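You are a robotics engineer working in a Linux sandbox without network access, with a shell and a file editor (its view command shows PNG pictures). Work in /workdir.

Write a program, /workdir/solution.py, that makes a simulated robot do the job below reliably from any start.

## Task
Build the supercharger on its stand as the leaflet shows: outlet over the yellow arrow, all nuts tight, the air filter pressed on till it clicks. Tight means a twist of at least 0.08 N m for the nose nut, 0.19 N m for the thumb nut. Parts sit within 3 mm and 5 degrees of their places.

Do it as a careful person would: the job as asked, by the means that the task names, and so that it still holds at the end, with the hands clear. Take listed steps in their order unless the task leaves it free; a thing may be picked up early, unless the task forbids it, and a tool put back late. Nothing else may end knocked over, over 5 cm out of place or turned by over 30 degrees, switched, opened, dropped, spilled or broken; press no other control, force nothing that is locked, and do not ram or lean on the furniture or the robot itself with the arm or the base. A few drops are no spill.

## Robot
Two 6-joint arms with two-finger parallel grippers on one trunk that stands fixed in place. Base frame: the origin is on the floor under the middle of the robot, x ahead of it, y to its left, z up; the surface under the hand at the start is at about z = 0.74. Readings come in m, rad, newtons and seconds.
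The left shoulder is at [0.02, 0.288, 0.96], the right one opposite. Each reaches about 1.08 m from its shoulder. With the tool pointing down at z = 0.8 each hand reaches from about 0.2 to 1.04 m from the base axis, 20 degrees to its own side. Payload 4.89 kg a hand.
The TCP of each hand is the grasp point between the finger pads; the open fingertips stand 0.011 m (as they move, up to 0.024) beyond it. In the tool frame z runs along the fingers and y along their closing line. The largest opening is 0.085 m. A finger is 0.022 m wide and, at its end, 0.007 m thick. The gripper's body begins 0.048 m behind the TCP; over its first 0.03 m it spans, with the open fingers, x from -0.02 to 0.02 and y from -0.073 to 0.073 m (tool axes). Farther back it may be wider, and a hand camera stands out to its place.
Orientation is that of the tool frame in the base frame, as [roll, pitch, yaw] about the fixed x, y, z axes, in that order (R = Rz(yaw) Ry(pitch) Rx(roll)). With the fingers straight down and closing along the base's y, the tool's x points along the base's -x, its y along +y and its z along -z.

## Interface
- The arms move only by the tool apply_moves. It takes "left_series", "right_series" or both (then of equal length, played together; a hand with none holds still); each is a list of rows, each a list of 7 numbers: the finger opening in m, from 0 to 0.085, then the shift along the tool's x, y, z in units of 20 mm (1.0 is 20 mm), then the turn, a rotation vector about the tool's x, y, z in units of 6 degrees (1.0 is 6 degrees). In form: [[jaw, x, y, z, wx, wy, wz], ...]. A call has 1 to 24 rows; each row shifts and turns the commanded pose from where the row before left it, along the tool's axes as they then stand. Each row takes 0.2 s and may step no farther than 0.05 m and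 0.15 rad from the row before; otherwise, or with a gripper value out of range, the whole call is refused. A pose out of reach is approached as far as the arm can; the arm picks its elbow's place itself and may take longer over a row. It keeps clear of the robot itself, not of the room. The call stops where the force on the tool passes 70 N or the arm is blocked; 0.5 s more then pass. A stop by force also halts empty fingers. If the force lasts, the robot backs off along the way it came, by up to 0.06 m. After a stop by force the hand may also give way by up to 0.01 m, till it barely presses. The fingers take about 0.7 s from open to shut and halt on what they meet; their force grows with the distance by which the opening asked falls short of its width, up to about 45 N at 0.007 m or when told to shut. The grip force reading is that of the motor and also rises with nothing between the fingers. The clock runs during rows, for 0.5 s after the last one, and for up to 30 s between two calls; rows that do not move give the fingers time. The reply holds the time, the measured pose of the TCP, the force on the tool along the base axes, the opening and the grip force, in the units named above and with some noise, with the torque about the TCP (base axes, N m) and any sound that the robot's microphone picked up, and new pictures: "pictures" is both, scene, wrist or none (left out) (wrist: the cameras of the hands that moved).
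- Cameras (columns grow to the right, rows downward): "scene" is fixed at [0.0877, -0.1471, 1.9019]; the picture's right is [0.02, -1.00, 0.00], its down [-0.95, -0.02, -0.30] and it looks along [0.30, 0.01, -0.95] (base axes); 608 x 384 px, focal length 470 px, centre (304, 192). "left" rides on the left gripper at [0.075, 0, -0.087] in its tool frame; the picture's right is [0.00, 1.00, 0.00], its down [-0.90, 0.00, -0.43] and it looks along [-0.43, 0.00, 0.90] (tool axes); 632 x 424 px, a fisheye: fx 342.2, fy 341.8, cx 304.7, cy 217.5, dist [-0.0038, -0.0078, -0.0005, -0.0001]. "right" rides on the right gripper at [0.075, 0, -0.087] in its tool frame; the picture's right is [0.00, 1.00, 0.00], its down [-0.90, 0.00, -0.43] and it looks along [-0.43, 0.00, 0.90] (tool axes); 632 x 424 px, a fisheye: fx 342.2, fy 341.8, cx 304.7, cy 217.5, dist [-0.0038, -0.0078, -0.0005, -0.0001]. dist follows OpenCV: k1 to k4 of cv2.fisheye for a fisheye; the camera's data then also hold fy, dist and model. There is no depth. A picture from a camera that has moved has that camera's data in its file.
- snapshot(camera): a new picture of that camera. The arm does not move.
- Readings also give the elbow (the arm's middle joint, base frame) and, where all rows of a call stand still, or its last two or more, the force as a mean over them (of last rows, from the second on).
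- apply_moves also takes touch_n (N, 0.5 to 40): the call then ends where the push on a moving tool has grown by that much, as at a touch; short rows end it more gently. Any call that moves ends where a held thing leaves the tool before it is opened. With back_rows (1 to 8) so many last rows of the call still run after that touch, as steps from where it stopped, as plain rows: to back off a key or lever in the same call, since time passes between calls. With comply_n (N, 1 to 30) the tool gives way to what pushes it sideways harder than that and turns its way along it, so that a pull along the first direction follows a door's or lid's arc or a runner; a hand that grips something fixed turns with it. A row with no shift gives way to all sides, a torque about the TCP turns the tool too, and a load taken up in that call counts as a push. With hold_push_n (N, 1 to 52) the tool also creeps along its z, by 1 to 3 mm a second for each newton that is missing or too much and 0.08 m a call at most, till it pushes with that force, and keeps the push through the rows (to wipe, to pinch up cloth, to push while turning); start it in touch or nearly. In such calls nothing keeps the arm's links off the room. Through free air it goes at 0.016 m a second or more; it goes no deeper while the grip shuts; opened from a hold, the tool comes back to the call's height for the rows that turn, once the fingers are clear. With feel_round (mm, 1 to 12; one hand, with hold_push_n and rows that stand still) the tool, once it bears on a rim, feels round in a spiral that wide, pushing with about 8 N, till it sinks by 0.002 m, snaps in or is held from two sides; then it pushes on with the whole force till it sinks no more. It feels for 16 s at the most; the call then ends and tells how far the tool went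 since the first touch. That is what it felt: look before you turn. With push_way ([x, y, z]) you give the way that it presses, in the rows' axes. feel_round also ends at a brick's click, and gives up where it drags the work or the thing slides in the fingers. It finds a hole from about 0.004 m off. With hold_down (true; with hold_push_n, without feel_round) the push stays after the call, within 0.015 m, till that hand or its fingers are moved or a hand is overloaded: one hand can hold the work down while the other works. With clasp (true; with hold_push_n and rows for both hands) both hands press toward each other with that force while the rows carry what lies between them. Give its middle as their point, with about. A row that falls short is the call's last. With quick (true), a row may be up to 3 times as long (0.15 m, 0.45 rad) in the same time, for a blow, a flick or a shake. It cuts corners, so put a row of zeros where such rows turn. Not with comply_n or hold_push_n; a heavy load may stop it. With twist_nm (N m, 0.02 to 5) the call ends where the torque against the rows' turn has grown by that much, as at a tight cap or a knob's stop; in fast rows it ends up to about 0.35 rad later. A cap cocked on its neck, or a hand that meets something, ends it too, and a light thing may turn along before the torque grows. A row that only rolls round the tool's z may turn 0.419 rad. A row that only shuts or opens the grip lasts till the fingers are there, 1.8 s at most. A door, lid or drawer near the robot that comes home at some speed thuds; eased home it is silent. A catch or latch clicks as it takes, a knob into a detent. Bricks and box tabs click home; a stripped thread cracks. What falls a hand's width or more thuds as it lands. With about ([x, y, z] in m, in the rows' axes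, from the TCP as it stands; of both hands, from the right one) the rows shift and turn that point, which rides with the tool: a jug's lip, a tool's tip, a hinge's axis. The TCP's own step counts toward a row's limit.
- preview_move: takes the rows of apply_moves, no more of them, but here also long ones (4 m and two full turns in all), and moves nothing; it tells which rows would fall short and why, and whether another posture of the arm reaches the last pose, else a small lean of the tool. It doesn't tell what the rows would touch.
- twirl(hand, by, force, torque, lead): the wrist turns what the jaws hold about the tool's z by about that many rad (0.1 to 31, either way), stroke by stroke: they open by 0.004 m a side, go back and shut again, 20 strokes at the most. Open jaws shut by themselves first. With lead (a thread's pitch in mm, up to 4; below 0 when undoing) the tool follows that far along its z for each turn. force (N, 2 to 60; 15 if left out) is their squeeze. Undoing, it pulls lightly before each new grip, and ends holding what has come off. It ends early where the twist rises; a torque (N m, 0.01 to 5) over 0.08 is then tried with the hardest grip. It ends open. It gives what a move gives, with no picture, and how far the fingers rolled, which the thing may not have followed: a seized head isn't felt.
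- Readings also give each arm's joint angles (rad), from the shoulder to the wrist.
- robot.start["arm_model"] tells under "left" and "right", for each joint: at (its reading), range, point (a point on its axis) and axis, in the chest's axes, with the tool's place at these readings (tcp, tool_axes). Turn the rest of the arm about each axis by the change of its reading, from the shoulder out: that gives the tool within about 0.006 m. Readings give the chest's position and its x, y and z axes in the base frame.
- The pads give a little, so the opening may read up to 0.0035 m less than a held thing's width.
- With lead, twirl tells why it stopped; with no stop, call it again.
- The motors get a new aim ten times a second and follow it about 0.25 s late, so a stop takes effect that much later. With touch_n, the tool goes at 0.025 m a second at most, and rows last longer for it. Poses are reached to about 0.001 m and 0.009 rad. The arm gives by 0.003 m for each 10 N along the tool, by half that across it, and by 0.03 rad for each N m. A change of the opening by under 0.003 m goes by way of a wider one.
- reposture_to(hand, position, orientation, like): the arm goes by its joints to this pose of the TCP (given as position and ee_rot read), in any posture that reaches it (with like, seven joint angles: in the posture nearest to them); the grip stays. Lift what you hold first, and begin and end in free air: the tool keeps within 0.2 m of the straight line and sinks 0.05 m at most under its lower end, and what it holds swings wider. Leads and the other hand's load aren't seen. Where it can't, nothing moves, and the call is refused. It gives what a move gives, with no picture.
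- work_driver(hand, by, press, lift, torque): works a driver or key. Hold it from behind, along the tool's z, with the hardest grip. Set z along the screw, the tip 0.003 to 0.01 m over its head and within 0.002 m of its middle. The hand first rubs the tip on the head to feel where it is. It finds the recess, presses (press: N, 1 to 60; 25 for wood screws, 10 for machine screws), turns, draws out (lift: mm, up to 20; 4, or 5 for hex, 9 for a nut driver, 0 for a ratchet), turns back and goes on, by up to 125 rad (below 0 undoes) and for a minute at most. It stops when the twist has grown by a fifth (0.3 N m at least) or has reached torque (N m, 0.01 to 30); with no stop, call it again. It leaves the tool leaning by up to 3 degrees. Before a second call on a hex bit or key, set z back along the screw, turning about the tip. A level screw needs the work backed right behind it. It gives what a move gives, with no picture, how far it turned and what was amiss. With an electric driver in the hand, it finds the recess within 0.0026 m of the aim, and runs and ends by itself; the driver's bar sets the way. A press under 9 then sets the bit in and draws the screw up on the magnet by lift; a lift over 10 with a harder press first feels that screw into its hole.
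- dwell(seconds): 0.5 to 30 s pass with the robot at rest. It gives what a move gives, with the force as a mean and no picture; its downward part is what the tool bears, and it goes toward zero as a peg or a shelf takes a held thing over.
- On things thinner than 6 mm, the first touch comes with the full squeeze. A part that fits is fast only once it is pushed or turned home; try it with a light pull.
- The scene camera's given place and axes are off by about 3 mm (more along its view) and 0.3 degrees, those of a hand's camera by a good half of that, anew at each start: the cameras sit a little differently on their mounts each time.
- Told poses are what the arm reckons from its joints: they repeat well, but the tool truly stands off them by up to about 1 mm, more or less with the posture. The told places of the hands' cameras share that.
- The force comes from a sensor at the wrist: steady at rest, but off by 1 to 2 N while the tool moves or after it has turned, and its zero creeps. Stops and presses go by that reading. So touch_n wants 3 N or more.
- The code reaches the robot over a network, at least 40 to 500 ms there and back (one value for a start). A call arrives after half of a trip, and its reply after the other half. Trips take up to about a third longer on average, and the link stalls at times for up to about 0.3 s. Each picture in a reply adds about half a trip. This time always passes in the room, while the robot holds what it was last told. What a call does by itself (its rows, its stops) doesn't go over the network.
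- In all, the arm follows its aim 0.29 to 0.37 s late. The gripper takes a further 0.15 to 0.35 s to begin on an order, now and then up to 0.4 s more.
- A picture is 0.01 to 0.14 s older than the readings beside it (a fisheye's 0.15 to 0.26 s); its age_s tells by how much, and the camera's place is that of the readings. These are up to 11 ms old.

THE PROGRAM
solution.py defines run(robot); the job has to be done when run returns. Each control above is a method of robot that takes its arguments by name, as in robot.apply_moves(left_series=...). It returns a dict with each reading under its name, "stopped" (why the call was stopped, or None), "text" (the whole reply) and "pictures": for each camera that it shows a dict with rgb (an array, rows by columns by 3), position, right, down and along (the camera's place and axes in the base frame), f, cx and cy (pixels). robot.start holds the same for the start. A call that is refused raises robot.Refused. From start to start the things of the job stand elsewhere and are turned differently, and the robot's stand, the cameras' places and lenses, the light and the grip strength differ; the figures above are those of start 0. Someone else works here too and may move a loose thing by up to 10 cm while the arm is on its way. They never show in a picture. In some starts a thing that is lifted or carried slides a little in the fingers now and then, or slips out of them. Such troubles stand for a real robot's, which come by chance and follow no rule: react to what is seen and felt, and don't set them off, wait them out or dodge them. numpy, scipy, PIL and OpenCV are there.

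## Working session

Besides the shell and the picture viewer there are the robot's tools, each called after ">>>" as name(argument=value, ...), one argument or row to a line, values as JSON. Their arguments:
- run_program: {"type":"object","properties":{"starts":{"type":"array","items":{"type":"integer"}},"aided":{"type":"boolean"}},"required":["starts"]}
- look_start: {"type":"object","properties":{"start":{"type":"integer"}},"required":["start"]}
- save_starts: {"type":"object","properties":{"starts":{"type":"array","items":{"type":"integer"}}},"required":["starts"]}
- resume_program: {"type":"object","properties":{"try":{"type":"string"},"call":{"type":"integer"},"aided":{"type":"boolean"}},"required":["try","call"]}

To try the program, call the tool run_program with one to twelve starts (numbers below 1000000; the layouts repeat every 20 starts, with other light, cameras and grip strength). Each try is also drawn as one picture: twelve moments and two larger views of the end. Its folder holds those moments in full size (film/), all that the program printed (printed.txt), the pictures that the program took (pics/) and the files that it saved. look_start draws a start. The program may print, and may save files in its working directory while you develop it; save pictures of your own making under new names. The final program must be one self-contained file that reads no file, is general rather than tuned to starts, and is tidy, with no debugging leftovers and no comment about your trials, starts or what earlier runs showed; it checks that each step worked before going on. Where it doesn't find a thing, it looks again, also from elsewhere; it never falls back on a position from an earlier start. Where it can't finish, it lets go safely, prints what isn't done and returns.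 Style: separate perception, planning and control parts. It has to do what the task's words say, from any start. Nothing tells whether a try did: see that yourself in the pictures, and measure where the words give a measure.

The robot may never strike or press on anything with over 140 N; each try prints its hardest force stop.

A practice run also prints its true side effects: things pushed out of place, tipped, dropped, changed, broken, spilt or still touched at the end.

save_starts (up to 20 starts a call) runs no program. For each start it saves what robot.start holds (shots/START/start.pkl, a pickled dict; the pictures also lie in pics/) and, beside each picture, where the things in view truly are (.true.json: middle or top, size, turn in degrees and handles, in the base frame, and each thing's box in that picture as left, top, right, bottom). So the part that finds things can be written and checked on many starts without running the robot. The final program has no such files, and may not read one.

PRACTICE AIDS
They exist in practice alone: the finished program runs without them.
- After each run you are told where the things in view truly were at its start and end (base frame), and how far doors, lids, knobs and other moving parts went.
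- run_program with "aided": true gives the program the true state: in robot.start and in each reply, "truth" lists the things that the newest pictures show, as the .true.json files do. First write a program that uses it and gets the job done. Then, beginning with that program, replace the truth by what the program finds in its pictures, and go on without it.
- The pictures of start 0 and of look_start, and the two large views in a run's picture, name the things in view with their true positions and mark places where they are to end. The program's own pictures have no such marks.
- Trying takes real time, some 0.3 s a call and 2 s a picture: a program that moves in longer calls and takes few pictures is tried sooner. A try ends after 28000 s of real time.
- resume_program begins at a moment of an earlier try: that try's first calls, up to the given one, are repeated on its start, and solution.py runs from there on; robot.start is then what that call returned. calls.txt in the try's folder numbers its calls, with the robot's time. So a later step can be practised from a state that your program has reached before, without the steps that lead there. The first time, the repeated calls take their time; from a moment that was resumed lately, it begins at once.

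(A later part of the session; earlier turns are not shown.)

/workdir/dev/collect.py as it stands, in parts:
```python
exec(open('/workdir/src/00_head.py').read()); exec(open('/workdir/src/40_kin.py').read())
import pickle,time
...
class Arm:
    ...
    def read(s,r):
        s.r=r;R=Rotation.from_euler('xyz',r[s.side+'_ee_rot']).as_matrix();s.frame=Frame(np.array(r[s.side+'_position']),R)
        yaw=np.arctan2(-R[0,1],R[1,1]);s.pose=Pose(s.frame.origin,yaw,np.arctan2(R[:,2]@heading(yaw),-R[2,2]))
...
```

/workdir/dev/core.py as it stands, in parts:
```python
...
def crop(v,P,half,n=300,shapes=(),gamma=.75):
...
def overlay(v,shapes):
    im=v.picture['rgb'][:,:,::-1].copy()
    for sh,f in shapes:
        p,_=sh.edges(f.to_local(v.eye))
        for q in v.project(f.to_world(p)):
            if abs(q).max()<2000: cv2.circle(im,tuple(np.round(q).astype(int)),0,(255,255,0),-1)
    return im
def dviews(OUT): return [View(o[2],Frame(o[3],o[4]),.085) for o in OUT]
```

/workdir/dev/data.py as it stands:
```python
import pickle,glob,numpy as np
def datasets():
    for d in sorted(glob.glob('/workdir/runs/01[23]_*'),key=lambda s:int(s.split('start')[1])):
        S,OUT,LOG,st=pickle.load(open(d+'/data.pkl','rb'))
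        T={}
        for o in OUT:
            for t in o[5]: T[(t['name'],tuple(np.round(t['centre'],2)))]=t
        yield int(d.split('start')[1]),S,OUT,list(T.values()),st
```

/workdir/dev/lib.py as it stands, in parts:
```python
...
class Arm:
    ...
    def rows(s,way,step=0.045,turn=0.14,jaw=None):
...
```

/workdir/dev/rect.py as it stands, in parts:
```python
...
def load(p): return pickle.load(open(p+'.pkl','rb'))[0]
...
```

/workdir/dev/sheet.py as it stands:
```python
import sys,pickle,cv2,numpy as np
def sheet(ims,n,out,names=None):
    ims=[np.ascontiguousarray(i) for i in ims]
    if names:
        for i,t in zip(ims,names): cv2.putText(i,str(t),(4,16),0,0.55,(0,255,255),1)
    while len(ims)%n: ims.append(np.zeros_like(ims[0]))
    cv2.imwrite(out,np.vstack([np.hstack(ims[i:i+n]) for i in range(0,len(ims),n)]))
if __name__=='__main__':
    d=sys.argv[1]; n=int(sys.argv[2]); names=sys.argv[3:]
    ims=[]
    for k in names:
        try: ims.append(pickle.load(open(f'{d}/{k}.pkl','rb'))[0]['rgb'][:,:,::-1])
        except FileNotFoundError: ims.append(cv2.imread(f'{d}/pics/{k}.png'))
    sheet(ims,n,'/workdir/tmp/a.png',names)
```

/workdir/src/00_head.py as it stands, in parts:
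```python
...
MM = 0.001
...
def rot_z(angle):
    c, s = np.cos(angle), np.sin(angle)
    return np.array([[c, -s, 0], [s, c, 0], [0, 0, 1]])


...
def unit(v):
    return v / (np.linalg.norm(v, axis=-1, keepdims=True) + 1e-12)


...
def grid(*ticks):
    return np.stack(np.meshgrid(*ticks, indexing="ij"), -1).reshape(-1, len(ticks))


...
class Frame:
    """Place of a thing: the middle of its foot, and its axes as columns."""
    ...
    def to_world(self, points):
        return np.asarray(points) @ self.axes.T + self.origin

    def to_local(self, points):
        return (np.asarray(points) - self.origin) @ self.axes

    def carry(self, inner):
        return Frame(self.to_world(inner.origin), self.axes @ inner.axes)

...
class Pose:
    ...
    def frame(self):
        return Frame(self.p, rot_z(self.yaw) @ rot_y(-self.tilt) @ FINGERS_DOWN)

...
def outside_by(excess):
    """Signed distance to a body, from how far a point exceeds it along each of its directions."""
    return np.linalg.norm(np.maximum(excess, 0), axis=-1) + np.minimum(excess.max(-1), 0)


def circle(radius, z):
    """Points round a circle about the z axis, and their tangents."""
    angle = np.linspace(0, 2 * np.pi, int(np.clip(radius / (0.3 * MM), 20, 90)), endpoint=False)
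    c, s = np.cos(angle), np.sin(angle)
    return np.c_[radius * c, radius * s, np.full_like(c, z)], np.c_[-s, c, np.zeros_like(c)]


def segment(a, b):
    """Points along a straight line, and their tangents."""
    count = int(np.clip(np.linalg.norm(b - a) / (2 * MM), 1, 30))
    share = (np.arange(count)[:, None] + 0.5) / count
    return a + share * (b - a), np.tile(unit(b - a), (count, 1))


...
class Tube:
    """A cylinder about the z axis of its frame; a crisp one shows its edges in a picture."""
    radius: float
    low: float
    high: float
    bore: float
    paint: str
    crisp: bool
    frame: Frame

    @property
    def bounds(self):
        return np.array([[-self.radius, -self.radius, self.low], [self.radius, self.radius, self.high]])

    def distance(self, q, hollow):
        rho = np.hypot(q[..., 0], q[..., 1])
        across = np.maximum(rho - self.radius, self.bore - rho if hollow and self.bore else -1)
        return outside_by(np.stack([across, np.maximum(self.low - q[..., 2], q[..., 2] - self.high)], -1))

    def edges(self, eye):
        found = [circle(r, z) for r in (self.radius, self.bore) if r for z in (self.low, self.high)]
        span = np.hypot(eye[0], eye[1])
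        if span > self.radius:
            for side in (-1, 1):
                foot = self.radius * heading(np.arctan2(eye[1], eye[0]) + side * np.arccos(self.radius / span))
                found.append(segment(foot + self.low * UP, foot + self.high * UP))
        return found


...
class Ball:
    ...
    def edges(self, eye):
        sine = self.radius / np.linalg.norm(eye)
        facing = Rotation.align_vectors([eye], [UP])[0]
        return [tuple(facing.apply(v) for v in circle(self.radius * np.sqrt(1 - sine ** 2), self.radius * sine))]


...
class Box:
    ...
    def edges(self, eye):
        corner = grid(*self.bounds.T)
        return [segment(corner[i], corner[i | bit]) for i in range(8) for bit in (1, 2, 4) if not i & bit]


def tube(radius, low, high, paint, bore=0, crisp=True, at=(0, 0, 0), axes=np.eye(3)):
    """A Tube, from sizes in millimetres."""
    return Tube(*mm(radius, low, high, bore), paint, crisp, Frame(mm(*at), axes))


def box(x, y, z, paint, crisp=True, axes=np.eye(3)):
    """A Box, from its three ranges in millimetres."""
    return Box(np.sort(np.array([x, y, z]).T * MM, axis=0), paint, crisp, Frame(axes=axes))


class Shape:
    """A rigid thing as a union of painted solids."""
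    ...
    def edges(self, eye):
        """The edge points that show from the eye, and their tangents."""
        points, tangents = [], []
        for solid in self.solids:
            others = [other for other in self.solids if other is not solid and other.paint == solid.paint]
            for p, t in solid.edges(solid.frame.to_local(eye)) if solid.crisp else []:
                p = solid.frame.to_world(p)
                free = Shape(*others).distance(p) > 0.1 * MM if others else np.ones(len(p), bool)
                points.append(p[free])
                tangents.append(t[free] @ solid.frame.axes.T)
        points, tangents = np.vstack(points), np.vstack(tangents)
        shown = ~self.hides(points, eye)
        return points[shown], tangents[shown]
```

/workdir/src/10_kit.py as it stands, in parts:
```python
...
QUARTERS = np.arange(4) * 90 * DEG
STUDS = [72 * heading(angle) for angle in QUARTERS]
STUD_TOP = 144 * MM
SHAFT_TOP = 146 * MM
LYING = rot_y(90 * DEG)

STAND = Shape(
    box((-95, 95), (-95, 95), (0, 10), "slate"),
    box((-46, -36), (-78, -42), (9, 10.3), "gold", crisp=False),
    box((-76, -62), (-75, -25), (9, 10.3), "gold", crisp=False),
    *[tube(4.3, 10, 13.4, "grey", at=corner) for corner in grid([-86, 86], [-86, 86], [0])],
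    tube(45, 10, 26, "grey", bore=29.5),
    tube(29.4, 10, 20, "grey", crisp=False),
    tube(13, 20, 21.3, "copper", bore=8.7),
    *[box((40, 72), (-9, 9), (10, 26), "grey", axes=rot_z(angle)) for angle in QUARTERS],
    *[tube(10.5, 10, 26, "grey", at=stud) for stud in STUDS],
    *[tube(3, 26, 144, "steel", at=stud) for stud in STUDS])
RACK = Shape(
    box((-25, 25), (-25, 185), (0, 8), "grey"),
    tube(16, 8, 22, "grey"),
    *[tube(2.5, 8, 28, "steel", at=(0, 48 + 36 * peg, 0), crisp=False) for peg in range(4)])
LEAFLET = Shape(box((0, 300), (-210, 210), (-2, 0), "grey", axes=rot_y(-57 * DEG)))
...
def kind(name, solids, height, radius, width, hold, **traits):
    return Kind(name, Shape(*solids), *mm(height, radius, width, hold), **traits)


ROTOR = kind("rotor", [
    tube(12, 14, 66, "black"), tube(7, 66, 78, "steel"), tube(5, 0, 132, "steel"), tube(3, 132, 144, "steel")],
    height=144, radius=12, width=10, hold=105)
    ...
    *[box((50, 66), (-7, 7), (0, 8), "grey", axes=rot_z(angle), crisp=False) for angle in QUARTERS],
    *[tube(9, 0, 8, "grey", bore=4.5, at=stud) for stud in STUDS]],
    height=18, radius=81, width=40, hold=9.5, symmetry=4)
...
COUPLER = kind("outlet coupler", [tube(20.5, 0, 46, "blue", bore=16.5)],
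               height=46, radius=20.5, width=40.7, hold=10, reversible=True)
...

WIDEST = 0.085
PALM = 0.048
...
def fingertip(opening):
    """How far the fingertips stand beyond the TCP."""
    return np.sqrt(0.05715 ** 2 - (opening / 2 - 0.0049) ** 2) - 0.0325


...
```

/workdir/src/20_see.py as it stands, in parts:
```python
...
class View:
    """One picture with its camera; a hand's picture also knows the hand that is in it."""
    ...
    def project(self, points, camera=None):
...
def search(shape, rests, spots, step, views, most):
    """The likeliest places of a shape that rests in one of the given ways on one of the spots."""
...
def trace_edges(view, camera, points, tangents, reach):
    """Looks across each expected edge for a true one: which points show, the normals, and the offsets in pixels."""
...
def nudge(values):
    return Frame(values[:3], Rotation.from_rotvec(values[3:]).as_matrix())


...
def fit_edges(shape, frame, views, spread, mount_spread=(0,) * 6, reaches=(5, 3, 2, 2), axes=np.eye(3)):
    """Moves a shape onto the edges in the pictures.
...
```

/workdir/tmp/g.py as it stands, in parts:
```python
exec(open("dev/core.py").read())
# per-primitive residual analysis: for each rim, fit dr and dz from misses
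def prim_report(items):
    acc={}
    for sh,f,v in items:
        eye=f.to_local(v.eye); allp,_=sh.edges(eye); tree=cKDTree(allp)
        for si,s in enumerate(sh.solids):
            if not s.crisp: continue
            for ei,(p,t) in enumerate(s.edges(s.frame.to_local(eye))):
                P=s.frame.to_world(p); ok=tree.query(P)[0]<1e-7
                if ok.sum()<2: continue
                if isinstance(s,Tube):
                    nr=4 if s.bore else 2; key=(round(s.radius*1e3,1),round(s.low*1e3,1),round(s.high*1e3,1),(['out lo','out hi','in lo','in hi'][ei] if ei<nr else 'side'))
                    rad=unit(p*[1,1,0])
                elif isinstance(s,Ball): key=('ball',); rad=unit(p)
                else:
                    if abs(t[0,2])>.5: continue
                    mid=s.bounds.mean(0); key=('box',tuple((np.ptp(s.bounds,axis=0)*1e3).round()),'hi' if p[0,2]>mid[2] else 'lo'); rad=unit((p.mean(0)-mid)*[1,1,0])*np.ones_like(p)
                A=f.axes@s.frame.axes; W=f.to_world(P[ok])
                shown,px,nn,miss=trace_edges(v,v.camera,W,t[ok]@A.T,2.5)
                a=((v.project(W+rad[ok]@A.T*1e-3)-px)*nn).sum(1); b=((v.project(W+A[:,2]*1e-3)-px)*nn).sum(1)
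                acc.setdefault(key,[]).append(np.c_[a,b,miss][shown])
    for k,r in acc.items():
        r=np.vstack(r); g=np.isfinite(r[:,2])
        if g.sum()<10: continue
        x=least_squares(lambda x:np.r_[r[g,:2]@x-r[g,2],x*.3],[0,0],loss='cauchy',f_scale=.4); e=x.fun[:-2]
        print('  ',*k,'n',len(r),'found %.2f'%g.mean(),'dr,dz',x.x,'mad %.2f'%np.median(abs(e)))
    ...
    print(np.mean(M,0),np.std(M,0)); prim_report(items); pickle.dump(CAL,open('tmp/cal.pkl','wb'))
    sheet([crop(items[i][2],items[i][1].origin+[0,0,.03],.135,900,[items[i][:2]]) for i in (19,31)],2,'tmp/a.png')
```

View /workdir/tmp/a.png

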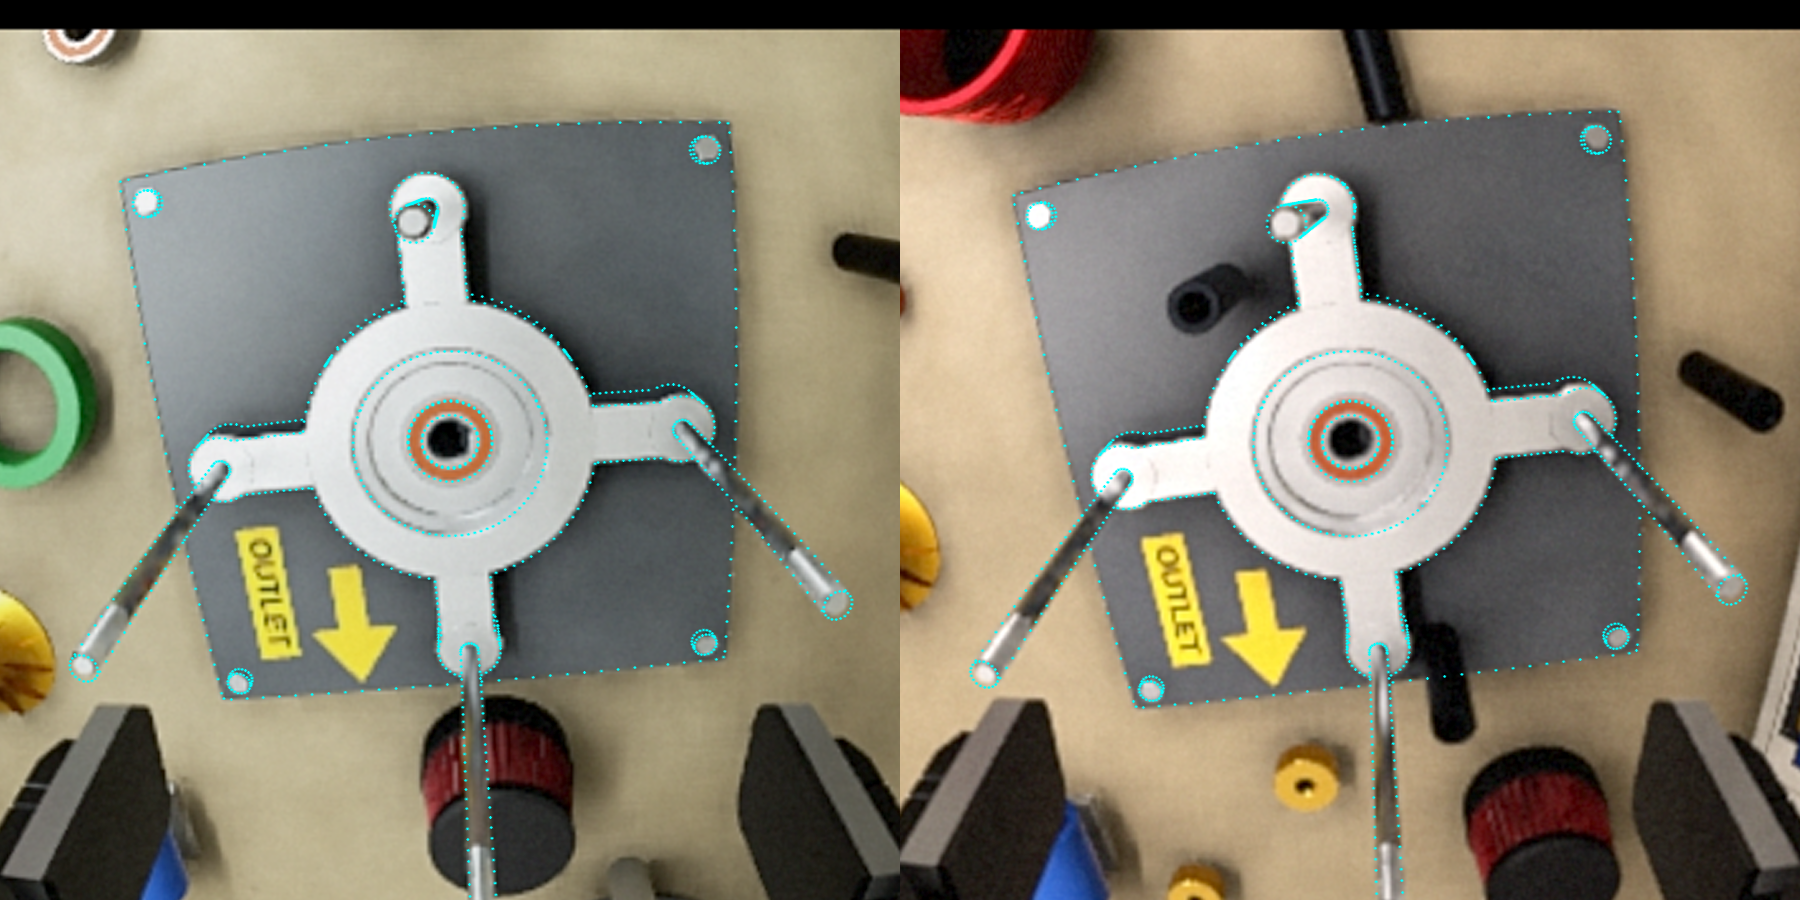

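```bash
cd /workdir; python3 - <<'E'
s=open('src/00_head.py').read()
s=s.replace('''    """A cylinder about the z axis of its frame; a crisp one shows its edges in a picture."""''','''    """A cylinder about the z axis of its frame; crisp names those of its edges that show in a picture."""''')
s=s.replace('''    paint: str
    crisp: bool
    frame: Frame

    @property
    def bounds(self):
        return np.array([[-self.radius''','''    paint: str
    crisp: str
    frame: Frame

    @property
    def bounds(self):
        return np.array([[-self.radius''')
s=s.replace('''        found = [circle(r, z) for r in (self.radius, self.bore) if r for z in (self.low, self.high)]
        span = np.hypot(eye[0], eye[1])
        if span > self.radius:
''','''        found = [circle(r, z) for r in (self.radius, self.bore) if r
                 for end, z in (("foot", self.low), ("top", self.high)) if end in self.crisp]
        span = np.hypot(eye[0], eye[1])
        if span > self.radius and "sides" in self.crisp:
''')
s=s.replace('''    frame: Frame
    crisp = True
''','''    frame: Frame
''')
s=s.replace('''    crisp: bool
    frame: Frame

    def distance(self, q, hollow):
        return outside_by(np.maximum(self.bounds[0]''','''    crisp: str
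    frame: Frame

    def distance(self, q, hollow):
        return outside_by(np.maximum(self.bounds[0]''')
s=s.replace('''        return [segment(corner[i], corner[i | bit]) for i in range(8) for bit in (1, 2, 4) if not i & bit]
''','''        return [segment(corner[i], corner[i | bit]) for i in range(8) for bit in (1, 2, 4)
                if not i & bit and ("sides" if bit == 1 else "top" if i & 1 else "foot") in self.crisp]
''')
s=s.replace("bore=0, crisp=True,",'bore=0, crisp="top sides foot",').replace("paint, crisp=True, axes",'paint, crisp="top sides foot", axes')
s=s.replace("solid.edges(solid.frame.to_local(eye)) if solid.crisp else []:","solid.edges(solid.frame.to_local(eye)):")
open('src/00_head.py','w').write(s)
s=open('src/10_kit.py').read()
s=s.replace('crisp=False','crisp=""')
a=s.index("STAND = Shape("); b=s.index("RACK = ")
s=s[:a]+'''STAND = Shape(
    box((-95.3, 95.3), (-95.3, 95.3), (0, 10), "slate", crisp="top"),
    box((-46, -36), (-78, -42), (9, 10.3), "gold", crisp=""),
    box((-76, -62), (-75, -25), (9, 10.3), "gold", crisp=""),
    *[tube(3.9, 10, 13.6, "grey", crisp="top", at=corner) for corner in grid([-86, 86], [-86, 86], [0])],
    tube(44.7, 10, 26, "grey", crisp="top"),
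    tube(12.9, 20, 21, "copper", bore=9.4, crisp="top"),
    *[box((40, 72), (-9.2, 9.2), (10, 26), "grey", crisp="top", axes=rot_z(angle)) for angle in QUARTERS],
    *[tube(10.8, 10, 26, "grey", crisp="top", at=stud) for stud in STUDS],
    *[tube(2.9, 26, 143, "steel", crisp="sides", at=stud) for stud in STUDS],
    *[tube(2.3, 143, 144, "steel", crisp="top", at=stud) for stud in STUDS])
'''.replace('''tube(44.7, 10, 26, "grey", crisp="top"),''','''tube(44.7, 10, 26, "grey", crisp="top"),''').replace('tube(12.9, 20, 21, "copper", bore=9.4, crisp="top")','tube(12.9, 20, 21, "copper", bore=9.4, crisp="top")')+s[b:]
s=s.replace('''    tube(44.7, 10, 26, "grey", crisp="top"),
''','''    tube(44.7, 10, 26, "grey", crisp="top"),
''').replace('''    tube(44.7, 10, 26, "grey", crisp="top"),
''','''    tube(44.7, 10, 26, "grey", bore=29.5, crisp="top"),
    tube(29.4, 10, 20, "grey", crisp=""),
''')
open('src/10_kit.py','w').write(s)
s=open('tmp/g.py').read()
s=s.replace("            if not s.crisp: continue\n","")
s=s.replace("nr=4 if s.bore else 2; key=(round(s.radius*1e3,1),round(s.low*1e3,1),round(s.high*1e3,1),(['out lo','out hi','in lo','in hi'][ei] if ei<nr else 'side'))","key=('r%.1f'%(np.hypot(*p[0,:2])*1e3),'z%.1f'%(p[:,2].mean()*1e3),'side' if abs(t[0,2])>.5 else 'rim')")
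s=s.replace("tuple((np.ptp(s.bounds,axis=0)*1e3).round())","str((np.ptp(s.bounds,axis=0)*1e3).round())")
s=s.replace("    sheet([crop(items[i]","""    tip=fingertip(.0853)/MM
    PADS=Shape(*[box((-11,11),(sg*42.6,sg*49.6),(tip-20,tip),'black',crisp='top') for sg in (-1,1)])
    ims=[];E=[]
    for i in range(0,48,3):
        vs=[it[2] for it in items[i:i+3]]; e=[]
        for v in vs:
            f=fit_edges(PADS,v.tool,[v],[.002,.002,0,0,0,0],axes=v.tool.axes); e.append(v.tool.to_local(f.frame.origin)[:2]*1e3)
        E.append(np.median(e,0))
        if i<12: ims+=[crop(v,v.tool.to_world([0,sg*.045,0]),.025,300,[(PADS,v.tool)],gamma=.5) for sg in (-1,1)]
    print(np.array(E).T,np.mean(E,0),np.std(E,0)); sheet(ims,4,'tmp/a.png')
    if 0:sheet([crop(items[i]""")
open('tmp/g.py','w').write(s)
E
python3 tmp/g.py
```

```text
[-0.32 -0.43 -1.6  -2.61  0.38  0.11  0.13 -0.02 -0.01 -0.59] [1.08 1.1  2.28 1.73 1.45 0.46 0.63 0.59 0.01 2.82]
   box [191. 191.  10.] hi n 5481 found 0.99 dr,dz [ 0.33 -0.17] mad 0.35
   r3.9 z13.6 rim n 3815 found 1.00 dr,dz [-0.03  0.56] mad 0.41
   r44.7 z26.0 rim n 3072 found 1.00 dr,dz [-0.15  0.05] mad 0.21
   r29.5 z26.0 rim n 4320 found 0.97 dr,dz [-0.48 -0.4 ] mad 0.45
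   r12.9 z21.0 rim n 2064 found 1.00 dr,dz [-0.11 -0.67] mad 0.16
   r9.4 z21.0 rim n 1488 found 1.00 dr,dz [ 0.07 -0.87] mad 0.17
   box [32. 18. 16.] hi n 4218 found 1.00 dr,dz [ 0.1  -0.83] mad 0.24
   r10.8 z26.0 rim n 4163 found 1.00 dr,dz [ 0.06 -0.88] mad 0.35
   r2.9 z84.5 side n 11150 found 0.98 dr,dz [-0.13  0.58] mad 0.55
   r2.3 z144.0 rim n 3160 found 0.98 dr,dz [-0.19  0.13] mad 0.45
[[0. 0. 0. 0. 0. 0. 0. 0. 0. 0. 0. 0. 0. 0. 0. 0.]
 [0. 0. 0. 0. 0. 0. 0. 0. 0. 0. 0. 0. 0. 0. 0. 0.]] [0. 0.] [0. 0.]
```

View /workdir/tmp/a.png

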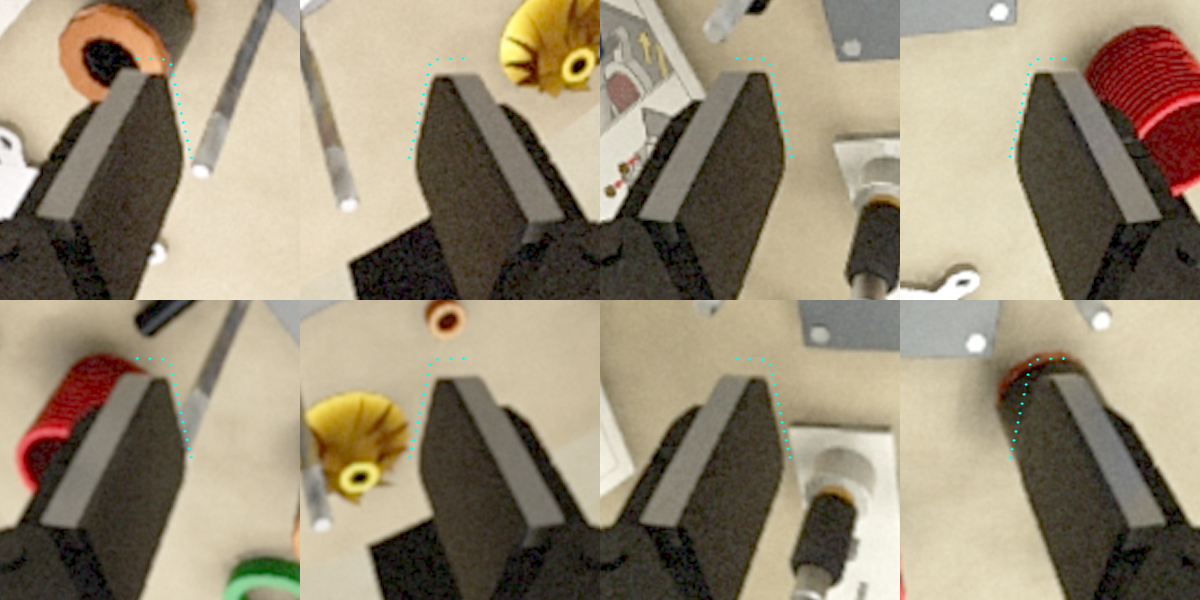

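```bash
cd /workdir; cat > tmp/g2.py <<'E'
exec(open("dev/core.py").read())
from scipy.sparse import lil_matrix
keys={}; rows=[]; base=[]; PADV=[]
for n,S,OUT,T,st in datasets():
    V=dviews(OUT)
    for side,vs in (('right',V[0:6]),('left',V[6:12])):
        fit=fit_edges(STAND,Frame(S),vs[2:],[.005,.005,1e-4,0,0,.05],[.002]*3+[.003]*3,reaches=(8,5,3,2,2))
        ci=len(base); f=fit.frame; base.append(np.r_[fit.mount.origin,Rotation.from_matrix(fit.mount.axes).as_rotvec(),f.origin-S]*1e3); PADV.append(vs[3:])
        for v in vs[2:]:
            cam=v.camera.carry(fit.mount); eye=f.to_local(v.eye); tree=cKDTree(STAND.edges(eye)[0])
            for s in STAND.solids:
                for p,t in s.edges(s.frame.to_local(eye)):
                    P=s.frame.to_world(p); ok=tree.query(P)[0]<1e-7
                    if ok.sum()<2: continue
                    if isinstance(s,Tube): key='r%.1f z%.0f'%(np.hypot(*p[0,:2])*1e3,p[:,2].mean()*1e3); rad=unit(p*[1,1,0])
                    else: key='box%.0f'%(np.ptp(s.bounds[:,0])*1e3); rad=unit((p.mean(0)-s.bounds.mean(0))*[1,1,0])*np.ones_like(p)
                    k=keys.setdefault(key,len(keys)); A=f.axes@s.frame.axes; W=f.to_world(P[ok])
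                    shown,px,nn,miss=trace_edges(v,cam,W,t[ok]@A.T,2.5)
                    d=lambda W2,c=cam:((v.project(W2,c)-px)*nn).sum(1)
                    J=[d(W,cam.carry(nudge(e*1e-3))) for e in np.eye(6)]+[d(W+e*1e-3) for e in np.eye(3)]+[d(W+np.cross(UP,W-f.origin)*1e-3)]
                    J+=[d(W+rad[ok]@A.T*1e-3),d(W+UP*1e-3),d(W+unit(s.frame.origin)*1e-3)]
                    g=shown&np.isfinite(miss); rows.append((ci,k,np.array(J).T[g],miss[g]))
nc=len(base); N=nc*10+len(keys)*3; base=np.array(base)
def solve(zprior):
    x=np.zeros(N)
    for it in range(8):
        H=np.zeros((N,N)); b=np.zeros(N)
        for ci,k,J,m in rows:
            idx=np.r_[ci*10+np.arange(10),nc*10+k*3+np.arange(3)]; e=m-J@x[idx]; w=.15/(1+(e/.5)**2)
            H[np.ix_(idx,idx)]+=J.T@(J*w[:,None]); b[idx]+=J.T@(w*m)
        pri=np.r_[np.tile([1.7]*3+[3]*3+[2,2,.5,30],nc),np.tile([1,zprior,1],len(keys))]; mu=np.r_[np.c_[-base,np.zeros(nc)].ravel(),np.zeros(len(keys)*3)]
        x=np.linalg.solve(H+np.diag(pri**-2.),b+mu/pri**2)
    C=x[:nc*10].reshape(nc,10)[:,:9]+base; print(C.mean(0),C.std(0))
    for k,i in keys.items(): print('  ',k,'dr,dz,dR',x[nc*10+i*3:][:3])
    return C
C=solve(1.)
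tip=fingertip(.0853)/MM
PADS=Shape(*[box((-11,11),(sg*42.6,sg*49.6),(tip-20,tip),'black',crisp='top') for sg in (-1,1)])
for nm,CC in (('global',C),('local',base),('none',base*0)):
    E=[]
    for c,vs in zip(CC,PADV):
        e=[]
        for v in vs:
            w=View(v.picture,mount=nudge(c[:6]*1e-3)); f=fit_edges(PADS,v.tool.carry(Frame(mm(0,0,-3))),[w],[.003,.002,0,0,0,0],axes=v.tool.axes,reaches=(9,5,3,2)); e.append(v.tool.to_local(f.frame.origin)[:2]*1e3)
        E.append(np.median(e,0))
    print(nm,np.mean(E,0),np.std(E,0))
E
python3 tmp/g2.py
```

```text
[-0.32  0.01 -0.08 -0.48  0.34  0.12  0.12 -0.02 -0.02] [1.04 1.02 2.1  1.56 1.38 0.49 0.64 0.59 0.25]
   box191 dr,dz,dR [-0.19 -0.11  0.  ]
   r3.9 z14 dr,dz,dR [-0.04 -0.8   0.23]
   r44.7 z26 dr,dz,dR [-0.43  0.3   0.  ]
   r29.5 z26 dr,dz,dR [-0.53  0.75  0.  ]
   r12.9 z21 dr,dz,dR [-0.14 -0.33  0.  ]
   r9.4 z21 dr,dz,dR [ 0.   -0.49  0.  ]
   box32 dr,dz,dR [ 0.08 -0.51  0.  ]
   r10.8 z26 dr,dz,dR [ 0.08 -0.18 -0.93]
   r2.9 z84 dr,dz,dR [-0.19  0.   -0.86]
   r2.3 z144 dr,dz,dR [-0.23  0.12 -0.79]
global [-0.77 -0.1 ] [0.38 0.7 ]
local [-0.83  0.04] [0.49 0.26]
none [-0.64  0.25] [1.07 0.87]
```

```bash
cd /workdir; cat > tmp/t.py <<'E'
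exec(open("dev/core.py").read())
D=list(datasets())
print({t['name']:[round(x*1e3) for x in t['size']] for t in D[0][3]})
E
python3 tmp/t.py
python3 - <<'E'
s=open('src/10_kit.py').read()
s=s.replace("STUDS = [72 *","STUDS = [71 *").replace("(-95.3, 95.3), (-95.3, 95.3)","(-95.1, 95.1), (-95.1, 95.1)").replace("tube(3.9, 10, 13.6,","tube(3.9, 10, 13,")
s=s.replace('tube(44.7, 10, 26, "grey", bore=29.5,','tube(44.3, 10, 26, "grey", bore=29,').replace('tube(29.4, 10, 20,','tube(28.9, 10, 20,').replace("tube(12.9, 20, 21,","tube(12.8, 20, 20.6,").replace("tube(2.9, 26","tube(2.75, 26").replace("tube(2.3, 143","tube(2.1, 143").replace("box((40, 72)","box((40, 71)")
open('src/10_kit.py','w').write(s)
E
python3 tmp/g2.py; python3 tmp/g.py | head -1
```

```text
{'rotor': [24, 24, 144], 'stator': [48, 48, 50], 'cooling jacket': [58, 58, 58], 'long spacer': [14, 14, 55], 'back plate': [162, 162, 18], 'sealed bearing': [26, 26, 12], 'seal ring': [58, 58, 16], 'shaft collar': [17, 17, 10], 'compressor wheel': [60, 60, 26], 'volute': [191, 160, 70], 'outlet coupler': [41, 41, 46], 'nose nut': [18, 18, 20], 'thumb nut': [25, 25, 17]}
[-0.31  0.03  0.12 -0.39  0.33  0.13  0.13 -0.03 -0.01] [1.02 1.01 2.1  1.56 1.4  0.49 0.64 0.59 0.24]
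   box190 dr,dz,dR [-0.01 -0.16  0.  ]
   r3.9 z13 dr,dz,dR [-0.02 -0.13  0.12]
   r44.3 z26 dr,dz,dR [-0.08  0.4   0.  ]
   r29.0 z26 dr,dz,dR [-0.29 -0.51  0.  ]
   r12.8 z21 dr,dz,dR [-0.06  0.14  0.  ]
   r9.4 z21 dr,dz,dR [-0.   -0.02  0.  ]
   box31 dr,dz,dR [ 0.07 -0.39  0.  ]
   r10.8 z26 dr,dz,dR [ 0.1  -0.15 -0.04]
   r2.8 z84 dr,dz,dR [-0.06  0.    0.01]
   r2.1 z144 dr,dz,dR [-0.06  0.17  0.08]
   r2.7 z84 dr,dz,dR [-0.06  0.   -0.02]
global [-0.76 -0.23] [0.36 0.83]
local [-0.73 -0.02] [0.47 0.82]
none [-0.64  0.25] [1.07 0.87]
[-0.31  0.01  0.15 -0.47  0.32  0.04  0.13 -0.03 -0.   -0.57] [1.04 1.09 2.29 1.76 1.45 0.51 0.64 0.6  0.01 2.83]
```

```bash
cd /workdir
python3 - <<'E'
s=open('src/10_kit.py').read()
s=s.replace('''*[tube(9, 0, 8, "grey", bore=4.5, at=stud)''','''*[tube(10, 0, 8, "grey", bore=4.5, at=stud)''')
s=s.replace('''WIDEST = ''','''ROTOR_IN_RACK = Frame(mm(0, 0, 10))
FULL_RACK = Shape(*RACK.solids, *[replace(solid, frame=ROTOR_IN_RACK) for solid in ROTOR.shape.solids])

WIDEST = ''')
open('src/10_kit.py','w').write(s)
E
cat > src/30_bench.py <<'E'

@dataclass(eq=False)
class Part:
    kind: Kind
    frame: Frame

    @property
    def middle(self):
        return self.frame.to_world(UP * self.kind.height / 2)


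def turns(count, span=2 * np.pi):
    return [Frame(axes=rot_z(span * i / count)) for i in range(count)]


def rests(kind, lying):
    """The ways in which a part may rest on the bench, with its middle over the origin."""
    if not lying:
        return turns(24 // kind.symmetry, 2 * np.pi / kind.symmetry) if kind.symmetry else [Frame()]
    on_side = Frame(np.array([-kind.height / 2, 0, kind.radius + (CRADLE if kind is COUPLER else 0)]), LYING)
    return [turn.carry(on_side) for turn in (turns(10, np.pi) if kind.reversible else turns(20))]


def find_stand(views):
    """The stand's rough place, or None."""
    spots = grid(np.arange(0.25, 1.1, 0.02), np.arange(-0.6, 0.6, 0.02), [BENCH_TOP])
    found = search(STAND, turns(24), spots, 0.02, views, 3)
    return found[0][1] if found and found[0][0] > 0.25 else None


class Bench:
    """What is known of the things on the bench."""
    SURE = 0.25

    def __init__(self, stand):
        self.stand = stand
        self.rack = self.leaflet = None
        self.loose, self.seated = [], []

    @property
    def top(self):
        return self.stand.origin[2]

    def spots(self, step, near=None, within=0.0):
        """Places where a part could rest, each at the height of what it would rest on."""
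        middle, half = (self.stand.origin, (0.4, 0.65)) if near is None else (near, (within, within))
        spots = grid(*[middle[i] + np.arange(-half[i], half[i] + step / 2, step) for i in (0, 1)], [self.top])
        if self.leaflet:
            local = self.leaflet.to_local(spots)
            spots = spots[(local[:, 0] < 0) | (abs(local[:, 1]) > 0.21)]
        spots = spots[np.linalg.norm(spots - self.stand.origin, axis=1) > 0.048]
        spots[:, 2] = self.floor(spots)
        return spots

    def floor(self, spots):
        height = np.full(len(spots), self.top)
        for frame, shape in ((self.stand, STAND), (self.rack, RACK)):
            if frame:
                low, high = shape.solids[0].bounds
                local = frame.to_local(spots)[:, :2]
                height[((local > low[:2]) & (local < high[:2])).all(1)] += high[2]
        return height

    def find_fixtures(self, views):
        if not self.leaflet:
            found = search(LEAFLET, turns(36), self.spots(0.02), 0.02, views, 3)
            if found and found[0][0] > 0.15:
                self.leaflet = found[0][1]
        if not self.rack:
            found = search(FULL_RACK, turns(24), self.spots(0.012), 0.012, views, 3)
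            if found and found[0][0] > self.SURE:
                self.rack = found[0][1]
                self.loose.append(Part(ROTOR, self.rack.carry(ROTOR_IN_RACK)))

    def missing(self, kind):
        return kind.count - sum(part.kind is kind for part in self.loose + self.seated)

    def sightings(self, kind, views, lying, near=None, within=0.0):
        step = float(np.clip(0.7 * kind.radius, 5 * MM, 15 * MM))
        found = search(kind.shape, rests(kind, lying), self.spots(step, near, within), step, views, kind.count + 3)
        return [(score, Part(kind, frame)) for score, frame in found]
E
sed -i 's/^LYING = rot_y(90 \* DEG)/LYING = rot_y(90 * DEG)\nBENCH_TOP = 0.74\nCRADLE = 3 * MM/' src/10_kit.py
cat >> dev/core.py <<'E'
def cviews(n,OUT):
    CAL=pickle.load(open('/workdir/tmp/cal.pkl','rb'))
    return [View(o[2],Frame(o[3],o[4]),.085,Frame(*CAL[n,o[1]][:2])) for o in OUT]
E
cat > tmp/t.py <<'E'
exec(open("dev/core.py").read())
ims=[]
for n,S,OUT,T,st in datasets():
    V=cviews(n,OUT); vs=[V[i] for i in (0,1,2,6,7,8)]; B=Bench(Frame(S)); t0=time.time()
    sc=View(st['pictures']['scene'])
    F=search(LEAFLET, turns(36), B.spots(0.02), 0.02, vs, 3); print(n,'leaf',[(round(s,2),(f.origin-S)[:2]*1e3,round(f.yaw/DEG)) for s,f in F],'%.1f'%(time.time()-t0)); B.leaflet=F[0][1]; t0=time.time()
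    F=search(FULL_RACK, turns(24), B.spots(0.012), 0.012, vs, 3); print('  rack',[(round(s,2),(f.origin-S)[:2]*1e3,round(f.yaw/DEG)) for s,f in F],'%.1f'%(time.time()-t0)); B.rack=F[0][1]
    ims.append(overlay(sc,[(LEAFLET,B.leaflet),(FULL_RACK,B.rack)]))
sheet(ims,3,'tmp/a.png')
E
python3 tmp/t.py
```

```text
0 leaf [(0.83, array([ 173.54, -602.84]), -85), (0.79, array([ -35.29, -604.09]), -76), (0.79, array([ -35.29, -604.09]), -76)] 11.3
  rack [(0.34, array([-361.5 , -250.15]), -146), (0.32, array([-374.93,  340.73]), -36), (0.32, array([-363.98, -237.41]), -106)] 11.1
2 leaf [(0.8, array([ -33.99, -604.09]), -76), (0.76, array([ 159.4 , -631.22]), -77), (0.72, array([ 165.9 , -613.24]), -71)] 10.8
  rack [(0.3, array([-369.7 , -246.19]), -107), (0.3, array([-369.07,  393.63]), -67), (0.3, array([-368.21,  401.49]), -64)] 9.8
6 leaf [(0.83, array([ 174.47, -610.15]), -86), (0.77, array([ -39.01, -606.37]), -76), (0.64, array([-188.05, -636.61]), -47)] 11.7
  rack [(0.33, array([-338.67,  454.77]), 3), (0.33, array([-278.55, -476.03]), -178), (0.25, array([ 130.55, -130.74]), -95)] 11.0
9 leaf [(0.8, array([ -29.09, -603.99]), -76), (0.76, array([ 165.41, -632.19]), -77), (0.75, array([ 163.4 , -633.34]), -71)] 10.1
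  rack [(0.37, array([-366.05,  349.47]), -39), (0.37, array([-377.86,  217.56]), -28), (0.36, array([-362.33,  324.36]), -32)] 12.2
14 leaf [(0.81, array([ -26.39, -606.75]), -75), (0.75, array([ 152.41, -631.75]), -75), (0.75, array([ 152.41, -631.75]), -75)] 12.0
  rack [(0.41, array([ 87.55, 165.31]), 2), (0.27, array([ 26.77, -81.49]), 44), (0.24, array([198.91, 154.4 ]), -134)] 10.9
15 leaf [(0.78, array([ -37.79, -604.09]), -76), (0.77, array([ -41.69, -604.09]), -76), (0.75, array([ 147.37, -633.02]), -74)] 11.9
  rack [(0.41, array([ 88.75, 164.5 ]), 1), (0.33, array([-410.73,  148.75]), -25), (0.22, array([-380.08,   67.18]), -76)] 11.9
18 leaf [(0.83, array([ 183.44, -604.04]), -85), (0.79, array([ -33.99, -602.79]), -76), (0.64, array([-122.94, -607.47]), -76)] 12.0
  rack [(0.36, array([-368.47,  392.97]), -71), (0.36, array([-368.66,  392.68]), -71), (0.35, array([-383.8 ,  163.56]), -28)] 16.2
19 leaf [(0.84, array([ 226.23, -615.53]), -67), (0.82, array([ 186.69, -634.42]), -69), (0.8, array([-130.09, -604.25]), -75)] 12.1
  rack [(0.44, array([ 89.53, 163.72]), 1), (0.28, array([ 26.04, -69.04]), 18), (0.22, array([  56.48, -161.45]), 29)] 10.8
```

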